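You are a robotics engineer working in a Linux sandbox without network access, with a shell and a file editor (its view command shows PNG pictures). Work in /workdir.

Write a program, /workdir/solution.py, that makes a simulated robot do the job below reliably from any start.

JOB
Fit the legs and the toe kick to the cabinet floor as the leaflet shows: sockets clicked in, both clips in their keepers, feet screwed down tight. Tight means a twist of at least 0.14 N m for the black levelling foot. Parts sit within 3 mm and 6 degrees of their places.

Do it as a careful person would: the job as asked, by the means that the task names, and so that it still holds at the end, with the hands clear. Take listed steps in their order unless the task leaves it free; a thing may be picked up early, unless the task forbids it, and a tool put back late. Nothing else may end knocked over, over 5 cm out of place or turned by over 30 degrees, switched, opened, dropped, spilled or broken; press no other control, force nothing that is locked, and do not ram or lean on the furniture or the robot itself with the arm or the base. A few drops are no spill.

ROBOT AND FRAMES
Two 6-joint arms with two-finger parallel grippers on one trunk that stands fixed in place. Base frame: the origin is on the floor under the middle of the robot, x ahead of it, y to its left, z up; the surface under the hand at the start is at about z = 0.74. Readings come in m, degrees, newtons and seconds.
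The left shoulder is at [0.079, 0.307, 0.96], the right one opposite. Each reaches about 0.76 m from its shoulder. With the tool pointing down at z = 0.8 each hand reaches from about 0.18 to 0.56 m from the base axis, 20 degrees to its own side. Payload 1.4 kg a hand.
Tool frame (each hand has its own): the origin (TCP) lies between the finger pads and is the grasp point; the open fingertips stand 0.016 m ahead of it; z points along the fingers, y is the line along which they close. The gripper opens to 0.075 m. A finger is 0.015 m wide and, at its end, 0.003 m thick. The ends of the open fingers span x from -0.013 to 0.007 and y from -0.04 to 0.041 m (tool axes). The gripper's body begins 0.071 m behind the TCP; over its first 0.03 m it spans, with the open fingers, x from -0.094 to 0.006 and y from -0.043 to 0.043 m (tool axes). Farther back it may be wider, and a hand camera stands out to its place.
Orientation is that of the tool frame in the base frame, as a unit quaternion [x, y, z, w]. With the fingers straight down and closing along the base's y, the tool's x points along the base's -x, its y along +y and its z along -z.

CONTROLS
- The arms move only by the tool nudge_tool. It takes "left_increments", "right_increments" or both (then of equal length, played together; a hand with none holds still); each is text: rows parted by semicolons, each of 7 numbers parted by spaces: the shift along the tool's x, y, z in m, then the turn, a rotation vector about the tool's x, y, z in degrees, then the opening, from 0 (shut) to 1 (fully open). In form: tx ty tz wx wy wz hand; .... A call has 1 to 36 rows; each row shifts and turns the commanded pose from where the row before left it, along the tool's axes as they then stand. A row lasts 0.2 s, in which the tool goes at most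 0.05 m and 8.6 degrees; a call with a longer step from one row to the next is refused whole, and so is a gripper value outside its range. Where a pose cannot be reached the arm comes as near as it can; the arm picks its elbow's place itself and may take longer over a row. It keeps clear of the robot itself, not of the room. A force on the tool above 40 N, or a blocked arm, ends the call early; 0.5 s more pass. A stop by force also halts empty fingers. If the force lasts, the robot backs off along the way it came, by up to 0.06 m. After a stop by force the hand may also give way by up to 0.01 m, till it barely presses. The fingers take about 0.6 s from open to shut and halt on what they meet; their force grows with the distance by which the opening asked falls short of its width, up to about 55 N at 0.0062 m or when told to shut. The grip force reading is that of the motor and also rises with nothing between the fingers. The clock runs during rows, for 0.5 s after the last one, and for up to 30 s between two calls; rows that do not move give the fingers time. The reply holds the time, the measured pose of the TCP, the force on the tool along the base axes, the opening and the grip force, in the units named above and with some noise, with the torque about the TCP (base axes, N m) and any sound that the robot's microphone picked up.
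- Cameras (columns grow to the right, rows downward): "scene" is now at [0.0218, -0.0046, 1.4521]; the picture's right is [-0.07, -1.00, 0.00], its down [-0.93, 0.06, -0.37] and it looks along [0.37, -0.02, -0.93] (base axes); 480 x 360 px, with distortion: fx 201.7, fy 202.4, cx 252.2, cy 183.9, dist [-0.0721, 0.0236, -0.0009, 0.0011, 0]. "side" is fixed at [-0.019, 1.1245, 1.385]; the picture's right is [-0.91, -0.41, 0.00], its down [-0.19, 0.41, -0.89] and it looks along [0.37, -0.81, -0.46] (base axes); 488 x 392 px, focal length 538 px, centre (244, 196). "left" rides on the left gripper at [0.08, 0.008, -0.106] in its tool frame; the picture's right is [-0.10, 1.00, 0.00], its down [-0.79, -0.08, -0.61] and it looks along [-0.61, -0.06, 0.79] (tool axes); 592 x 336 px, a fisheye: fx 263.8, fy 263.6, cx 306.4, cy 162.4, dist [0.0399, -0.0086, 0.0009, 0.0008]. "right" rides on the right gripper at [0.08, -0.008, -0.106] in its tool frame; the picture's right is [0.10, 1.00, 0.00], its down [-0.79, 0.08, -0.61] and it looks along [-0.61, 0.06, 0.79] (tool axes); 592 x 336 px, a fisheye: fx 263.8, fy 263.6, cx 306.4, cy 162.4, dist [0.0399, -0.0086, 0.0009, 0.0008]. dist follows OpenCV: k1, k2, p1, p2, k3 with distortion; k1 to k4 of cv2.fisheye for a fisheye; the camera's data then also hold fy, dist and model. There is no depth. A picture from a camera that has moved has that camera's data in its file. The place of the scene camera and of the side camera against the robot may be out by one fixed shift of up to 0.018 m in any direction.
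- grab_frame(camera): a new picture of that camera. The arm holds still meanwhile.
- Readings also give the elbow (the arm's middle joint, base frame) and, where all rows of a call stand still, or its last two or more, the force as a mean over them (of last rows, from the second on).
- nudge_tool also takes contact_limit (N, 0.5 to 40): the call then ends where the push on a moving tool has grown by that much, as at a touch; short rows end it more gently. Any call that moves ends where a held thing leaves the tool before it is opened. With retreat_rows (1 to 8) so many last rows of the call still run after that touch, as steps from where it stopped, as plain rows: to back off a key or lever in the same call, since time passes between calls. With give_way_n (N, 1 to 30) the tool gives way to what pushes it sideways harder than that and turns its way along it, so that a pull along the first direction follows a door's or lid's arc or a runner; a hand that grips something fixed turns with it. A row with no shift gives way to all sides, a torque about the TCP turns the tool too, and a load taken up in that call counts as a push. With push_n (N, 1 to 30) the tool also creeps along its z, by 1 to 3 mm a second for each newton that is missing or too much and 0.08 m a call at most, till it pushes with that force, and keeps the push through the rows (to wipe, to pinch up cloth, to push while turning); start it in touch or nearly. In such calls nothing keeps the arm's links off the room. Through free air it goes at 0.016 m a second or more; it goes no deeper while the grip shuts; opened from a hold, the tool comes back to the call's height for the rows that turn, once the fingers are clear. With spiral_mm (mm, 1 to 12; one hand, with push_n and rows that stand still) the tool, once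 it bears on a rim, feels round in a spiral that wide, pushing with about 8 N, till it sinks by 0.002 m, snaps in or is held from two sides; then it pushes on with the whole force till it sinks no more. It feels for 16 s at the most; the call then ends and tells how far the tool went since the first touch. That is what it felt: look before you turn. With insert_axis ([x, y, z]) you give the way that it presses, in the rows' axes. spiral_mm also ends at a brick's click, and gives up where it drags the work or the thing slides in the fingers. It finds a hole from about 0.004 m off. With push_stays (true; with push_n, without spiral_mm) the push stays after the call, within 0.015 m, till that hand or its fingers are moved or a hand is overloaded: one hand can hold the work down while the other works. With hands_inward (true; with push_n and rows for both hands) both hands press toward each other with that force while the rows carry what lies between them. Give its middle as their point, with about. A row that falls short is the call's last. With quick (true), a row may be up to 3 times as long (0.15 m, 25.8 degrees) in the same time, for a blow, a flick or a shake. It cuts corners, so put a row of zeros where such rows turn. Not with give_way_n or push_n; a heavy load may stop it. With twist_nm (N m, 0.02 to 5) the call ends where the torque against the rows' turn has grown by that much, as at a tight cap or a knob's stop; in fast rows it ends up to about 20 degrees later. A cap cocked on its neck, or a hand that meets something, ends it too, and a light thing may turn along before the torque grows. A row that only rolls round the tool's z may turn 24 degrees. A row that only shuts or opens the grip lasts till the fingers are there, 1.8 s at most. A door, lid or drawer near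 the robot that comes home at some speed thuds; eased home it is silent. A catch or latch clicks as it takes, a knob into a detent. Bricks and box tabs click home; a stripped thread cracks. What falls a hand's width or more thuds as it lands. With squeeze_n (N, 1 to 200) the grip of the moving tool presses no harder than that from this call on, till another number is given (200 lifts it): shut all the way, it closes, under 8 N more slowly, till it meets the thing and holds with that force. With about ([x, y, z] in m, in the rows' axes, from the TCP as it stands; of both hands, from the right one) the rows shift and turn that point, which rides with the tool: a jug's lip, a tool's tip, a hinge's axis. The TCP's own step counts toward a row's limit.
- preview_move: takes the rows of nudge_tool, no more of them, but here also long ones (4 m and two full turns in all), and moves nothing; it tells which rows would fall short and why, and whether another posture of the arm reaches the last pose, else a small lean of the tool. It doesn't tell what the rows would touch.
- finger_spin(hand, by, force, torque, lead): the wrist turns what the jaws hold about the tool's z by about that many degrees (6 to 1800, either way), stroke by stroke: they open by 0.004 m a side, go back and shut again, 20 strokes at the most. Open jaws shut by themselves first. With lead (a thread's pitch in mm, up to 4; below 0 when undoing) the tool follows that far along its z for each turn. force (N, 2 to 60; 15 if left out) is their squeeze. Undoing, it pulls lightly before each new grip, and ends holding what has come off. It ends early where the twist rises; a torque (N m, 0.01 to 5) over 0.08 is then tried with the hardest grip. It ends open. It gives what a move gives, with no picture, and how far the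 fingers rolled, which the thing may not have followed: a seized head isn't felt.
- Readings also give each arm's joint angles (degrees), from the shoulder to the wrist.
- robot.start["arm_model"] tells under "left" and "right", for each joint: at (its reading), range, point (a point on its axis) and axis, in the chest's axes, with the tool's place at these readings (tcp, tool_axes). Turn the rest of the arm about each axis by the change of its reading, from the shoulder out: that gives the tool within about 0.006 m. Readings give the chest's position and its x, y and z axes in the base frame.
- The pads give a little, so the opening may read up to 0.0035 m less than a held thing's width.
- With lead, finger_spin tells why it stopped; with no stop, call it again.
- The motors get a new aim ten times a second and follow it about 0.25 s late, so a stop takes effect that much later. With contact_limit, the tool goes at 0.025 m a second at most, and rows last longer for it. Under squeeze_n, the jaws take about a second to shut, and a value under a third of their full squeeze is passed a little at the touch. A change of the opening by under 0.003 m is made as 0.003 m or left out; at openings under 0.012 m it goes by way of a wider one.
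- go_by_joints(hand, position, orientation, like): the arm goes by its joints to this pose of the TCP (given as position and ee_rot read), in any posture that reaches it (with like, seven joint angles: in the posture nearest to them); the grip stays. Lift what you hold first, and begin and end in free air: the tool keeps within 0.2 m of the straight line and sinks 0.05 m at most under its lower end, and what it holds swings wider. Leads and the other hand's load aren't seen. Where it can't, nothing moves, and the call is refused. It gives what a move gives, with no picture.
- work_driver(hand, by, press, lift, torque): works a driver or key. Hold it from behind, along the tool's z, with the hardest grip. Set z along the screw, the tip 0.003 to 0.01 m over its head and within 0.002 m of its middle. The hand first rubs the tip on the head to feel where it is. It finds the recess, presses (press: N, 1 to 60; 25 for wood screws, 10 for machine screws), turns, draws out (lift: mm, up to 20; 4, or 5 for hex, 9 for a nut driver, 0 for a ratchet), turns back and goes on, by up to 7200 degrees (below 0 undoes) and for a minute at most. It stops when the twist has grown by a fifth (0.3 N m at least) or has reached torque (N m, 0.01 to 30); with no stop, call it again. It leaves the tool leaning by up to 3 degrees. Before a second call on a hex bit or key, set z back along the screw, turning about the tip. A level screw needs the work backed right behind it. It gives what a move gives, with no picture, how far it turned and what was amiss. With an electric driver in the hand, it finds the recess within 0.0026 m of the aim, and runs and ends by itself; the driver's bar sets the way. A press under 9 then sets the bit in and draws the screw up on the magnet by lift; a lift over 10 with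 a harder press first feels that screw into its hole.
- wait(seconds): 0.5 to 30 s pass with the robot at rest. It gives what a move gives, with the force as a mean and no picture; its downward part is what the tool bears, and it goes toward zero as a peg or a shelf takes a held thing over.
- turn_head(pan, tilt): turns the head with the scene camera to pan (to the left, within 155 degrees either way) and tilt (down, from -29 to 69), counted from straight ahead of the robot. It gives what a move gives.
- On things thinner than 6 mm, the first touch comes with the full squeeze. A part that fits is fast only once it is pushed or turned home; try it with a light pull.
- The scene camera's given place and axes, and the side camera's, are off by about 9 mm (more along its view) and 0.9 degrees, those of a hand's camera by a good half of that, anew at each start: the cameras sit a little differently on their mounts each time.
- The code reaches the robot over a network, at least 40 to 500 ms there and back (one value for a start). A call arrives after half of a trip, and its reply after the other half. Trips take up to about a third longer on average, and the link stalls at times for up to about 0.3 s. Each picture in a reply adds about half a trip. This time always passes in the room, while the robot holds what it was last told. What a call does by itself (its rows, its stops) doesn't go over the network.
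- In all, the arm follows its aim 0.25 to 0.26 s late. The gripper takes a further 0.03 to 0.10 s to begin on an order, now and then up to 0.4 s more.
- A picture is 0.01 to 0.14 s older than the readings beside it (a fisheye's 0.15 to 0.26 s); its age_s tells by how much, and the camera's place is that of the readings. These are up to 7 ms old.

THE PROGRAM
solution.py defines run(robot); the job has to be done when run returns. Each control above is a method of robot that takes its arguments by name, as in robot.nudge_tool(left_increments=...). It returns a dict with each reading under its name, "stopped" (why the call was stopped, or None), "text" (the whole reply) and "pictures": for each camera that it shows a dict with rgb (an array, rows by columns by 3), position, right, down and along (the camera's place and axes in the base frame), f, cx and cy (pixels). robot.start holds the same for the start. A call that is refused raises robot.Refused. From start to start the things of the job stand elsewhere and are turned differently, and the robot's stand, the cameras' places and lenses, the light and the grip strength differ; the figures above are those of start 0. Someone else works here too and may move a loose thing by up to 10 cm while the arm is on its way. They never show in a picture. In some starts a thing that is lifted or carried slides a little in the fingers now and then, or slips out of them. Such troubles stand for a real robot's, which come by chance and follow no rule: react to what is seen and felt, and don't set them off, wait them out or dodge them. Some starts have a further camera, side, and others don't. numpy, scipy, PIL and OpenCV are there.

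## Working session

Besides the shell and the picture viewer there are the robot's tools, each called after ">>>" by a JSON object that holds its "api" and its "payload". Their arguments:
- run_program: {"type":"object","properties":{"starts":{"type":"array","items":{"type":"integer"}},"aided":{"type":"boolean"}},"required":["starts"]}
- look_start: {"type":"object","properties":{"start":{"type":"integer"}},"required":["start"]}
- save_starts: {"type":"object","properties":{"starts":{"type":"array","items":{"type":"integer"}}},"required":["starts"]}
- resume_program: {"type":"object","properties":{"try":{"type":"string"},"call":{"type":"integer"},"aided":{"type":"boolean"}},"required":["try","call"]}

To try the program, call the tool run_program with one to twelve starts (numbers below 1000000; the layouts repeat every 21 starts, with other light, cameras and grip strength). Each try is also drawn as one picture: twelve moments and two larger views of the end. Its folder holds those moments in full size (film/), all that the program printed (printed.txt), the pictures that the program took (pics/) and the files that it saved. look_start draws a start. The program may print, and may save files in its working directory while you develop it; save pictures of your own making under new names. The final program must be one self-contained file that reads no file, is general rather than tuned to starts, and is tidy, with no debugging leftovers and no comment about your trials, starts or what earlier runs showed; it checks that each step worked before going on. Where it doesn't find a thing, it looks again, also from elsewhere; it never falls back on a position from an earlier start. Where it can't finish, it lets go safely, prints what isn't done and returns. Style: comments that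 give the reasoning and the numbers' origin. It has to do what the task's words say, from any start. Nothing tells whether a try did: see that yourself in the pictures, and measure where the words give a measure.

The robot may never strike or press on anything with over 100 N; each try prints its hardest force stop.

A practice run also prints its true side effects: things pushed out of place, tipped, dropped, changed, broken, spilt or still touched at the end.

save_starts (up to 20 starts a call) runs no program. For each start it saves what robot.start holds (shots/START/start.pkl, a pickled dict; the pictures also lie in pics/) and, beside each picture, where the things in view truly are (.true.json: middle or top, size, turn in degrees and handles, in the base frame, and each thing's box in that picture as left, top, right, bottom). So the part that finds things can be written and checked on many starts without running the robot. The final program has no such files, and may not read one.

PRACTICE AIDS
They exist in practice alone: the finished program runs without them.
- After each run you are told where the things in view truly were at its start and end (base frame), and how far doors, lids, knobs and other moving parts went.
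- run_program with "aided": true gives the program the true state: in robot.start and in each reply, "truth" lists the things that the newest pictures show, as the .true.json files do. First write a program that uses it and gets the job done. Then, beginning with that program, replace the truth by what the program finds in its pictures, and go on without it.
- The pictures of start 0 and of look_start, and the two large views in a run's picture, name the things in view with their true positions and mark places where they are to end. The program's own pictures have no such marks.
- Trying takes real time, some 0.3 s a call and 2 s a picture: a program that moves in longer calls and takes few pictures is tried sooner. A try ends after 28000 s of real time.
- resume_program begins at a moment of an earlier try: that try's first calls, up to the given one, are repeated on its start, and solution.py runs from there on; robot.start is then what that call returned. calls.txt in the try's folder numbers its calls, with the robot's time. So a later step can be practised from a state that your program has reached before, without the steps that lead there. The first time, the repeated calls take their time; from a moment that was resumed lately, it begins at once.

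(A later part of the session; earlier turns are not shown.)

```bash
cd /workdir && cat ed.py && grep -n "mats" src/*.py && cat t78.py t81.py && ls runs/072_start208 | head -50 && cat src/p6_arm.py
```

```text
import glob
def sub(a,b,n=1):
    fs=[f for f in glob.glob('/workdir/src/p*.py') if a in open(f).read()]
    assert len(fs)==1,(fs,a)
    s=open(fs[0]).read(); assert n==0 or s.count(a)==n,(s.count(a),a); open(fs[0],'w').write(s.replace(a,b))
def cut(a,b,new):
    """replace from the start of a up to (not including) b"""
    fs=[f for f in glob.glob('/workdir/src/p*.py') if a in open(f).read()]
    assert len(fs)==1,(fs,a)
    s=open(fs[0]).read(); i=s.index(a); j=len(s) if b is None else s.index(b,i+1); open(fs[0],'w').write(s[:i]+new+s[j:])
src/p5_world.py:188:        self.arms, self.things, self.mats = {}, [], {}
src/p5_world.py:226:        view = View(self.robot.grab_frame(camera=name)["pictures"][name], self.mats.get(name))
src/p5_world.py:227:        view.name, view.number, self.mats[name] = name, next(self.numbers), view.mat
from rv import *; import rv; rv.log=lambda *a:None
import time
def at_cp(run,call):
    S=Job(Fake()); restore(S,undump(f'{rdir(run)}/cp_{call}.gz')); Dev.scene=S; return S
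if __name__=='__main__':
  S=at_cp('071_start203',586)
  t=S.loose(CLIPS)[0]; seat=[X for X in S.seats(CLIPS) if not S.in_seat(CLIPS,X)][0]
  for yaw_ in (74,-74,-106,106):
    R=rot(2,yaw_)@CLIPS.rests[1][0]; t.put(shift([0.652,0.39,TABLE])@R); t.put(shift(([0.652,0.39,0]-t.middle)*[1,1,0])@t.pose)
    t0=time.time()
    try: m=S.plan(CLIPS,S.panel@seat); r=(m.cost,m.arm.name,m.target[:3,3]*1000,tilt(m.target))
    except Trouble as e: r=e
    print(yaw_,carry(t.pose,mm(0,-40,0))*1000,'access',S.access(t).costs.min(),r,time.time()-t0)
  H=S.heights([t]); sp=S.spots(t,H); import collections; print(collections.Counter(round(tilt(X)) for X in sp)); print(sorted({tuple(np.round(X[:2,3],1)) for X in sp}))
# follow the planner's moves on paper until the part is at its seat
from t78 import *
import json,collections,pickle
def solve(S,t,verbose=False):
    kind=t.kind; seat=[X for X in S.seats(kind) if not S.in_seat(kind,X)]; seat=min(seat,key=lambda X:(S.panel@X)[0,3]); hist=[]
    for _ in range(7):
        try: m=S.plan(kind,S.panel@seat)
        except Trouble as e: return 'FAIL',hist+[str(e)]
        if m.final: return 'ok',hist+['tight']*bool(S.access(t).costs.min()>8 and np.isinf(Access(S.arms.values(),kind,t.pose,Obstacles(S.heights([t]))).costs).all())
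        hist.append(('drag' if isinstance(m,Drag) else 'stage')+('' if m.thing is t else ' '+m.thing.kind.name))
        if verbose: print(hist[-1],m.cost,m.arm.name,180-tilt(m.pick),m.way*1000 if isinstance(m,Drag) else (m.target[:3,3]*1000,tilt(m.target)))
        m.thing.put(shift(m.way)@m.thing.pose if isinstance(m,Drag) else m.target)
    return 'LONG',hist
def only(S,t): S.things=[u for u in S.things if u is t or u.holder is not None or u.kind is not t.kind]
if __name__=='__main__':
    S=at_cp('071_start206',445); t=max(S.loose(FEET),key=lambda t:t.middle[0]); only(S,t)
    for dy in (0,-0.002,-0.002,-0.002): t.put(shift([0,dy,0])@t.pose); print(t.middle*1000,S.access(t).costs.min())
    print(solve(S,t,1))
    S=at_cp('071_start203',586); t=S.loose(CLIPS)[0]
    R=rot(2,-106)@CLIPS.rests[1][0]; t.put(shift([0.652,0.39,TABLE])@R); t.put(shift(([0.652,0.39,0]-t.middle)*[1,1,0])@t.pose); print(solve(S,t,1))
    import re
    c=[int(c) for c in re.findall(r'STEP socket.*? call (\d+)',open('runs/071_start200/log.txt').read())][-1]
    S=at_cp('071_start200',c); t=S.loose(SOCKETS)[0]; t.put(shift([-0.011,0.057,0])@t.pose); print(t.middle*1000,solve(S,t,1))
calls.txt
cp_113.gz
cp_141.gz
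cp_166.gz
cp_189.gz
cp_191.gz
cp_192.gz
cp_193.gz
cp_194.gz
cp_195.gz
cp_196.gz
cp_83.gz
film
film.png
log.txt
pics
printed.txt
solution.py
survey.gz
v001.gz
v002.gz
v003.gz
v004.gz
v005.gz
v006.gz
v007.gz
v008.gz
v009.gz
v010.gz
v011.gz
v012.gz
v013.gz
v014.gz
v015.gz
v016.gz
v017.gz
v018.gz
v019.gz
v020.gz
v021.gz
v022.gz
v023.gz
v024.gz
v025.gz
v026.gz
v027.gz
v028.gz
v029.gz
v030.gz
v031.gz


# -------------------------------------------------------------------------------------- arms

# N m per radian, from the joints' deflection under known loads.
STIFFNESS = np.array([330, 330, 370, 13.5, 13, 8])


class Arm:
    """One arm. Aim is the pose last commanded and read_pose the one that the motors tell;
    pose is where the tool truly is, as far as the calibration knows."""

    def __init__(self, name, scene):
        self.name, self.side, self.scene = name, SIDES[name], scene
        self.read(scene.robot.start)
        self.aim, self.opening, self.lead = self.read_pose, FULL_OPENING, np.zeros(6)
        self.mount = inverse(self.read_pose) @ camera_pose(scene.robot.start["pictures"][name])
        self.load_width, self.load_as_taken, self.load_from, self.mishaps = 0, LEVEL, LEVEL, []

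    def read(self, reply):
        def value(key):
            return np.array(reply[f"{self.name}_{key}"], float)

        self.read_pose = shift(value("position"))
        self.read_pose[:3, :3] = Rotation.from_quat(value("ee_rot")).as_matrix()
        q, s = value("joint angles"), self.side
        self.joints = np.array([-s * q[0], q[1], q[3], q[4], s * (q[5] - 90), s * q[6]])
        self.width, self.force = float(value("gripper_width")), value("force")
        self.torque = value("ft_torque")

    @property
    def pose(self):
        return self.scene.calibration.correction(self.name, self.joints) @ self.read_pose

    def joints_at(self, M):
        """The joint readings at which the tool truly is at M."""
        calibration = self.scene.calibration
        return joints_for(self.side, inverse(calibration.base(self.name)) @ M) - calibration.offsets(self.name)

    def pose_at(self, q):
        calibration = self.scene.calibration
        return calibration.base(self.name) @ tool_at(self.side, q + calibration.offsets(self.name))

    def call(self, control, **arguments):
        reply = getattr(self.scene.robot, control)(**arguments)
        for arm in self.scene.arms.values():
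            arm.read(reply)
        self.scene.snapped |= "snap" in reply["text"]
        return reply

    def send(self, aims, opening=None, rest=0, **options):
        """Command these poses in turn, then some rows of rest. The reply's "short" tells
        whether the call ended early."""
        self.opening = self.opening if opening is None else min(opening, FULL_OPENING)
        poses = [self.aim]
        for aim in aims:
            distance, angle = gap(poses[-1], aim)
            # A row may go 0.05 m and 8.6 degrees.
            poses += between(poses[-1], aim, 1 + int(max(distance / 0.04, angle / 8)))
        poses += poses[-1:] * rest
        steps, self.aim = [untwist(inverse(A) @ B) for A, B in zip(poses, poses[1:])], poses[-1]
        for k in range(0, len(steps), 36):
            rows = "; ".join("%.5f %.5f %.5f %.3f %.3f %.3f %.4f"
                             % (*d[:3], *np.degrees(d[3:]), self.opening / FULL_OPENING)
                             for d in steps[k:k + 36])
            reply = self.call("nudge_tool", **{self.name + "_increments": rows}, **options)
            reply["short"] = bool(reply["stopped"]) or "out of reach" in reply["text"]
            if reply["short"]:
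                self.aim = self.aim_after(reply, poses[k:])
                break
        thing = self.load
        if thing and not self.opening and (self.width < self.load_width - 0.008 or "left the tool" in reply["text"]):
            self.scene.things.remove(thing)
            self.scene.last_loss = self.pose[:3, 3]
            raise Trouble(f"the {thing.kind.name} slipped out of the fingers")
        return reply

    def aim_after(self, reply, poses):
        """Where a call that ended early has left the command. A stop sets it to the measured pose.
        A row that falls short leaves it at the nearest pose within reach, which is not the
        measured one while the hand presses on something."""
        short = re.search(r"row (\d+):.*?short by ([\d.]+) m and ([\d.]+) degrees", reply["text"])
        if reply["stopped"] or not short:
            return self.read_pose
        asked = poses[int(short[1])]
        d = untwist(inverse(asked) @ self.read_pose).reshape(2, 3)
        most = np.minimum(norm(d), [float(short[2]), np.radians(float(short[3]))])
        return asked @ twist((unit(d) * most[:, None]).ravel())

    def as_read(self, M):
        return inverse(self.scene.calibration.correction(self.name, self.joints_at(M))) @ M

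    def follow(self, poses, opening=None, rest=1):
        """Go through true poses in free air."""
        reply = self.send([self.as_read(M) for M in poses], opening, rest)
        if reply["short"]:
            raise Trouble(f"the {self.name} arm was stopped on its way: {reply['stopped'] or 'out of reach'}")

    def off(self, goal, point):
        """What is missing to a goal: the shift of a point of the tool, and the turn (base axes)."""
        pose = self.pose
        return np.r_[carry(goal, point) - carry(pose, point), untwist(goal @ inverse(pose))[3:]]

    def height_over(self, goal, point):
        """Under a push the links bend, unseen by the motors, by a millimetre for each 4 N."""
        return max(self.force[2] - 3, 0) / 4000 - self.off(goal, point)[2]

    def come_again(self, motion, point):
        """Move the aim, backing off by more than every joint's friction and coming again the
        same way, so that the friction is the same each time. False at the end of the reach."""
        centre = carry(self.aim, point)
        aim = shift(centre) @ twist(motion) @ shift(-centre) @ self.aim
        away = tool_at(self.side, joints_for(self.side, shift(0.007 * UP) @ aim) + [0.5, 0, 0, 0, -1.4, 1.5])
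        reply = self.send([away, away, *between(away, aim, 2)], rest=1)
        # Friction alone reads as up to some 15 N.
        if reply["stopped"] or norm(self.force) > 26:
            self.send([shift(0.015 * UP) @ self.read_pose], rest=1)
            raise Trouble(f"the {self.name} hand has met something")
        return not reply["short"]

    def settle(self, goal, point=PAD, within=0.001, degrees=1.0, tries=6):
        """Friction leaves the tool millimetres from its aim: move the aim until it is there.
        What is left after two tries is partly chance, and is made up for only by half."""
        for k in range(tries):
            off = self.off(goal, point)
            if norm(off[:2]) < within and abs(off[2]) < 0.0015 and np.degrees(norm(off[3:])) < degrees:
                return
            if not self.come_again(off if k < 2 else off / 2, point):
                return

    def anchor(self, pose):
        """Note how far the aim has to lead, against friction and weight, to be at this true pose."""
        self.lead = joints_for(self.side, self.aim) - self.joints_at(pose)

    def bent(self, pose, point, force, torque=(0, 0, 0)):
        """The aim at which the soft joints, held at a true pose, exert a force at a point of the
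        tool and a torque (base axes)."""
        q = self.joints_at(pose)
        bend = jacobian(self.side, q, point).T @ np.r_[force, torque] / STIFFNESS
        return tool_at(self.side, q + self.lead + np.degrees(bend))

    def work(self, point, moves, opening=None, rest=1, **options):
        """Go through true poses, each with the loads that the tool is to exert there."""
        return self.send([self.bent(pose, point, *loads) for pose, *loads in moves], opening, rest, **options)

    def shyness(self, tools):
        """What has gone wrong once is likely to go wrong again if it is done the same way."""
        return sum(2 * (norm((tools - M)[..., :3, 3]) < 0.08) * (norm((tools - M)[..., :3, :3]).max(-1) < 0.35)
                   for M in self.mishaps)

    # -- finding a way

    @property
    def load(self):
        return next((thing for thing in self.scene.things if thing.holder is self), None)

    def points(self, opening):
        """Points of the hand and of what it holds, in the tool frame."""
        if self.load is None:
            return hand_points(opening, self.side)
        return np.vstack([hand_points(self.width, self.side), carry(self.load.X, self.load.kind.points)])

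    def clearance(self, tools, opening, obstacles):
        """The level of clearance that the empty hand has at each of these poses."""
        hand = hand_points(opening, self.side)
        # The robot keeps clear of its platform by its own readings, not by the truth.
        x, _, z = carry(tool_at(self.side, self.joints_at(tools)), hand).T
        edge, _, top = PLATFORM.points.max(0)
        # The housing stands far out from the tool's line, where an error of the wrist counts most.
        margins = 0.001 + 0.008 * (hand[:, 0] < -0.08)
        return obstacles.level(carry(tools, hand), margins) * ~((x < edge + 0.001) & (z < top)).any(0)

    def route(self, goal, opening):
        """A way up and out of the present pose, across by the joints, and down to the goal."""
        obstacles = Obstacles(self.scene.heights())
        points = np.vstack([self.points(opening), self.points(self.opening)])

        def ways_out(M):
            outward = unit((M[:3, 3] - shoulder(self.side)) * [1, 1, 0])
            for up, out in itertools.product((0, 0.025, 0.05, 0.08, 0.12, 0.17, 0.23),
                                             (0, -0.04, -0.09, -0.15, 0.04, 0.09)):
                way = np.array(between(M, shift(up * UP + out * outward) @ M, 6 if up or out else 1))
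                q = self.joints_at(way)
                # Straight up nothing can be in the way.
                if joint_room(q).min() > min(1, joint_room(self.joints_at(M)) - 0.01) and (
                        not out or obstacles.level(carry(way, points), 0.004).min() >= 2):
                    yield up + 1.5 * abs(out), list(way), q[-1]

        pairs = sorted(itertools.product(ways_out(self.pose), list(ways_out(goal))),
                       key=lambda pair: pair[0][0] + pair[1][0])
        # Where the wrist's range lets the tool rise no farther, the shoulder can swing it higher.
        for (margin, level), swing in itertools.product(((0.025, 5), (0.012, 3)), (0, 14, 28)):
            for (_, up, first), (_, down, last) in pairs:
                stops = [first, *(q - [0, swing, 0, 0, 0, 0] for q in (first, last)), last]
                legs = [self.pose_at(np.linspace(a, b, 2 + int(np.abs(b - a).max() / 2)))
                        for a, b in zip(stops, stops[1:])]
                if all(obstacles.level(carry(leg, points), margin).min() >= level
                       for leg in (legs[1][[0, -1]], legs[1][::4], np.vstack(legs))):
                    return thinned([self.pose, *up, *np.vstack(legs), *down[::-1], goal])
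        raise Trouble(f"no free way for the {self.name} hand")

    def travel(self, goal, opening=None):
        """Go to a pose in free air; the other arm gets out of the way first."""
        for other in self.scene.arms.values():
            if other is not self and gap(goal, self.home)[0] > 0.01:
                other.park()
        opening = self.opening if opening is None else opening
        self.follow(self.route(goal, opening), opening, rest=2)

    @property
    def home(self):
        """Beside the robot, out of the head camera's view of the table."""
        return hand_pose((0.16, 0.52 * self.side, 1.0), 60 * self.side, 0)

    @property
    def parked(self):
        return gap(self.pose, self.home)[0] < 0.04

    def park(self):
        if not self.parked:
            self.travel(self.home)
            # Here the arm rests within 5 mm of its command; more means that the aim is out of step.
            if gap(self.aim, self.read_pose)[0] > 0.007 or gap(self.aim, self.read_pose)[1] > 3:
                self.aim = self.read_pose

    def view_points(self, point, distance, obstacles):
        """Poses at which the tool points at a place from a distance, with their costs and rolls.
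        That puts the place into the half of the picture that the fingers leave free."""
        headings, pitches, nearer = (a.ravel() for a in np.meshgrid(
            np.arange(-180, 180, 15), np.arange(-20, 61, 10), (0, 0.05, 0.1, 0.16)))
        poses = hand_pose(point, headings, pitches) @ shift(np.outer(distance + nearer, -UP))
        q = self.joints_at(poses)
        cost = (pitches / 40) ** 2 + 12 * nearer + np.abs(q[:, 4]) / 60 + np.abs(q[:, 5]) / 200
        fit = np.flatnonzero(joint_room(q) > 6)
        fit = fit[obstacles.level(carry(poses[fit], self.points(FULL_OPENING)), 0.03) == 5]
        return poses[fit], cost[fit], q[fit, 5]


def thinned(poses):
    """As few of the poses as keep the steps within a row's length; corners stay."""
    kept = [poses[0]]
    for before, pose, after in zip(poses, poses[1:], poses[2:]):
        distance, angle = gap(kept[-1], after)
        so_far, on = pose[:3, 3] - kept[-1][:3, 3], after[:3, 3] - pose[:3, 3]
        if distance > 0.035 or angle > 7.5 or (min(norm(so_far), norm(on)) > 0.001
                                               and unit(so_far) @ unit(on) < 0.8):
            kept.append(pose)
    return kept[1:] + [poses[-1]]
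```

```bash
cd /workdir && cat src/p4_kinds.py && grep -n "PLATFORM" src/*.py && cat runs/072_start208/printed.txt | tail -20 && grep -n "class Obstacles" -A45 src/p5_world.py
```

```text
# ------------------------------------------------------------------------------------ grasps

# The middle of the pads' last 16 mm, in the tool frame: this point goes on the part.
PAD = mm(-2, 0, 8)
FINGERTIP = mm(2, 0, 16.5)
FULL_OPENING = 0.075


def grid(x, y, z, step):
    """Points that fill a box (mm)."""
    axes = [np.linspace(a, b, int(np.ceil(abs(b - a) / step)) + 1) for a, b in (x, y, z)]
    return mm(*itertools.product(*axes))


def finger_points():
    """Points on a finger's outside, closer together toward the tip."""
    sections = np.array(FINGER_SECTIONS)[::-1]
    rings = []
    for z in (16.5, 12.5, 7, 0, -9, -20, -32, -45, -57, -66):
        back, front, thick = (np.interp(z, sections[:, 0], sections[:, k]) for k in (1, 2, 3))
        rings.append(grid((back, front), (0, thick), (z, z), 7 if z > -10 else 22))
    return np.vstack(rings)


FINGER_POINTS = finger_points()
CAMERA_PLACE = mm(80, 0, -106)
# Housing, wrist motors and the camera's stalk. The camera is a 24 mm cube, 8 mm to the arm's side.
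BODY_POINTS = np.vstack([grid((-94, 12), (-46, 46), (-68, -68), 23),
                         grid((-94, 12), (-46, 46), (-101, -101), 46),
                         grid((-80, -8), (-36, 36), (-195, -125), 36),
                         grid((-120, -120), (-30, 30), (-195, -140), 60),
                         grid((30, 60), (0, 0), (-110, -110), 15)])
CAMERA_POINTS = carry(shift(CAMERA_PLACE) @ rot(1, -37.5), grid((-12, 12), (-13, 13), (-24, 0), 26))


def hand_points(opening, side=0):
    one = FINGER_POINTS + [0, opening / 2, 0]
    return np.vstack([one, one * [1, -1, 1], BODY_POINTS, CAMERA_POINTS + mm(0, 8 * side, 0)])


class Kind:
    """A kind of part: how it can lie and how it can be held.

    Order: how many turns about its z leave it the same (24 stands for round).
    Stroke: how far it goes down from its first touch to its seat (mm).
    Rests: (turn from upright, period of its heading, how unusual it is).
    Pinches: (heading of the closing line, point between the pads in mm, width in mm, cost);
    those that cost more than 1 are too weak for fitting and serve to bring a part nearer.
    Subtle: changes of its pose that only a small piece of its outline shows.
    """

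    def __init__(self, name, shape, count, order, stroke, rests, pinches, subtle=()):
        self.name, self.shape, self.count, self.stroke = name, shape, count, stroke / 1000
        self.subtle = subtle
        self.alike = rot(2, np.arange(order) * 360 / order)
        self.rests = [(self.grounded(R), period, unusual) for R, period, unusual in rests]
        self.points = np.vstack([run[0] for solid in shape.solids
                                 for run in solid.edges(UP, max(0.008, shape.radius / 12))])
        hulls = [ConvexHull(solid.points).equations for solid in shape.solids]
        grasps, widths, costs = [], [], []
        for (heading, point, width, cost), flip in itertools.product(pinches, (0, 180)):
            if (heading + flip) % 360 >= 360 / order:
                continue
            # Every way round the closing line on which the hand itself is clear of the part.
            ring = hand_pose(mm(*point), heading + flip - 90, np.arange(-180, 180, 7.5)) @ shift(-PAD)
            cloud = carry(ring, hand_points(width / 1000 + 0.004))
            inside = [(cloud @ h[:, :3].T + h[:, 3]).max(-1).min(-1) < 0.0007 for h in hulls]
            for grasp in ring[~np.any(inside, 0)]:
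                grasps.append(grasp)
                widths.append(width / 1000)
                costs.append(cost)
        self.grasps, self.widths, self.costs = np.array(grasps), np.array(widths), np.array(costs)
        # Seen from less than some 30 degrees off its axis, a part hides its lower end and its lean.
        eyes = unit(carry(self.grasps, [CAMERA_PLACE])[:, 0])
        self.blindness = np.maximum(32 - np.degrees(np.arccos(eyes[:, 2])), 0) / 5 * (stroke > 0)

    def held_as(self, X, width):
        """This kind with only the one grasp in which a hand has it."""
        kind = copy.copy(self)
        kind.grasps, kind.widths, kind.costs = inverse(X)[None], np.array([width]), np.zeros(1)
        return kind

    def poses(self, step, propped=False):
        """Its resting poses on a level at the origin, each with how unusual it is. Propped, it
        is tipped from these by 22 degrees: as far as the panel's edge tips a socket."""
        rests = self.rests
        if propped:
            tipped = [(rot(axis, angle) @ R, unusual) for R, _, unusual in rests
                      for axis in (0, 1) for angle in (22, -22)]
            rests = [(self.grounded(R), 360, unusual + 0.1) for R, unusual in tipped]
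        return [(rot(2, heading) @ R, unusual) for R, period, unusual in rests
                for heading in np.arange(0, period, step)]

    def grounded(self, R):
        return shift(-carry(R, self.shape.points)[:, 2].min() * UP) @ R


# A socket balances on its pegs or leans on them and the plate's edge, by 31 degrees.
SOCKETS = Kind("socket", SOCKET, 4, 2, 11,
               [(LEVEL, 180, 0), (rot(0, 31), 360, 0.02), (rot(0, 92), 360, 0.08), (rot(0, 180), 180, 0.08)],
               [(0, (0, 0, 18), 42.4, 0), (90, (0, 0, 17), 42.4, 0.3)]
               + [(0, (0, y, 18), 42.4, 3) for y in (-14, 14)]
               + [(90, (x, 0, 18), 42.4, 3) for x in (-14, 14)] + [(0, (0, 0, 2), 69.6, 4)])
# Seen from its end it hides a peg, and is measured twice as badly.
SOCKETS.blindness += 2 * np.abs(SOCKETS.grasps[:, 1, 1])
LEGS = Kind("leg", LEG, 4, 4, 16,
            [(LEVEL, 90, 0), (rot(0, 180), 90, 0.08)]
            + [(rot(0, 90) @ rot(2, roll), 360, 0.08) for roll in (0, 30, 60)],
            [(heading, (0, 0, 56), 32, 0) for heading in range(0, 90, 15)],
            subtle=rot(2, np.arange(-42, 46, 6)))
# A foot stands on its stud, or leans on stud and rim by 45 degrees.
FEET = Kind("foot", FOOT, 4, 24, 14.6,
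            [(LEVEL, 1, 0), (rot(0, 45), 360, 0.05), (rot(0, 90), 360, 0.08), (rot(0, 180), 1, 0.1)],
            [(0, (0, 0, 24.5), 47.6, 0), (0, (0, 0, 20), 47.6, 3)])
CLIPS = Kind("clip", CLIP, 2, 1, 62,
             [(LEVEL, 360, 0), (rot(0, 180), 360, 0.08)]
             + [(rot(1, 90 * side) @ rot(2, 15 * side), 360, 0.08) for side in (1, -1)],
             [(heading, (0, 0, 12.5), 42.6, abs(heading) / 60) for heading in range(-45, 46, 15)]
             + [(heading, (0, 0, 7.5), 42.6, 2) for heading in range(-45, 46, 15)]
             + [(0, (0, -36, 13), 20, 2)] + [(90, (x, -10.8, z), 64, 3) for x in (-7, 7) for z in (7, 13)])
BOARDS = Kind("toe kick", BOARD, 1, 1, 0,
              [(LEVEL, 360, 0)],
              [(90, (x, 0, z), 16, abs(x) / 40 + (z - 60) / 60) for x in (-24, -12, 0, 12, 24) for z in (60, 72)]
              + [(0, (x, 17.5, 25), 28, 4) for x in (-130, 130)],
              subtle=shift(grid((-100, 100), (0, 0), (0, 0), 2.5)))
SMALL_KINDS = (SOCKETS, LEGS, FEET, CLIPS)
LEAFLET_ORDER = (SOCKETS, LEGS, BOARDS, CLIPS, FEET)


class Thing:
    """A part. X is its pose in its holder: the base (None), a hand or the panel."""

    def __init__(self, kind, X, cov, seen_from):
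        self.kind, self.X, self.cov, self.holder = kind, X, cov, None
        self.seen_from, self.seen_in, self.doubts, self.done = seen_from, None, 0, False

    @property
    def pose(self):
        return self.X if self.holder is None else self.holder.pose @ self.X

    @property
    def middle(self):
        return carry(self.pose, self.kind.shape.middle)

    @property
    def heading(self):
        return np.degrees(np.arctan2(self.pose[1, 0], self.pose[0, 0]))

    @property
    def tip(self):
        """Its lower end, in its holder's frame."""
        return carry(self.X, self.kind.shape.points[:, 2].min() * UP)

    def put(self, pose):
        self.X = pose if self.holder is None else inverse(self.holder.pose) @ pose

    def hand_to(self, holder):
        pose, self.holder = self.pose, holder
        self.put(pose)
src/p5_world.py:126:PLATFORM = Shape([box((-74, 166), (-430, 430), (797, 857), BLACK)], DARK)
src/p5_world.py:237:        posed = [(PLATFORM, LEVEL)] + [(t.kind.shape, t.pose) for t in self.things if t not in without]
src/p5_world.py:263:        fit = max((Fit(view, PLATFORM, X, 1.5 * cov, seed=seed) for seed in range(8)), key=lambda f: f.score)
src/p5_world.py:304:        hidden = self.from_above(view, view.cover([(PLATFORM, inverse(view.pose))], 3), TABLE) > 0.5
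src/p5_world.py:354:        stamp(self.fixed, PLATFORM, LEVEL)
src/p6_arm.py:168:        edge, _, top = PLATFORM.points.max(0)
Setback: no socket can be taken.
Setback: no socket can be taken.
Setback: no socket can be taken.
Setback: no socket can be taken.
Setback: no socket can be taken.
Setback: no socket can be taken.
Setback: no socket can be taken.
ld,*a,**k))
                                                          ~^^^^^^^^^^^^
  File "solution.py", line 2940, in _
    if Dev.troubles>=MAX_TROUBLES: raise TooMany('too many troubles')
                                   ^^^^^^^^^^^^^^^^^^^^^^^^^^^^^^^^^^
<run_path>.TooMany: too many troubles

159:class Obstacles:
160-    """A height map, widened by each of some clearances."""
161-
162-    CLEARANCES = (0.002, 0.004, 0.008, 0.014, 0.022)
163-
164-    def __init__(self, heights):
165-        self.maps = []
166-        for step in np.diff((0,) + self.CLEARANCES):
167-            heights = cv2.dilate(heights, disc(round(step / CELL)))
168-            self.maps.append(heights)
169-
170-    def level(self, points, margin):
171-        """How many of the clearances each cloud keeps while it stays a margin above the map."""
172-        rows, columns = cells(points)
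173-        flat, z = rows * MAP_SHAPE[1] + columns, points[..., 2] - margin
174-        level, alive = np.zeros(len(points), int), np.arange(len(points))
175-        for heights in self.maps:
176-            alive = alive[(z[alive] > heights.ravel()[flat[alive]]).all(-1)]
177-            level[alive] += 1
178-        return level
179-
180-
181-# ------------------------------------------------------------------------------------- scene
182-
183-class Scene:
184-    """What is known of the table, and the ways to learn it from pictures."""
185-
186-    def __init__(self, robot):
187-        self.robot, self.calibration = robot, Calibration()
188-        self.arms, self.things, self.mats = {}, [], {}
189-        self.mat = self.fixed = None
190-        self.numbers = itertools.count()
191-        self.snapped, self.last_loss = False, np.array([0.2, 0, TABLE])
192-
193-    @property
194-    def panel(self):
195-        return self.calibration.pose
196-
197-    def loose(self, kind=None):
198-        return [t for t in self.things if t.holder is None and kind in (None, t.kind)]
199-
200-    def missing(self):
201-        return [k for k in LEAFLET_ORDER if sum(t.kind is k for t in self.things) < k.count]
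202-
203-    def heights(self, without=()):
204-        heights = self.fixed.copy()
```

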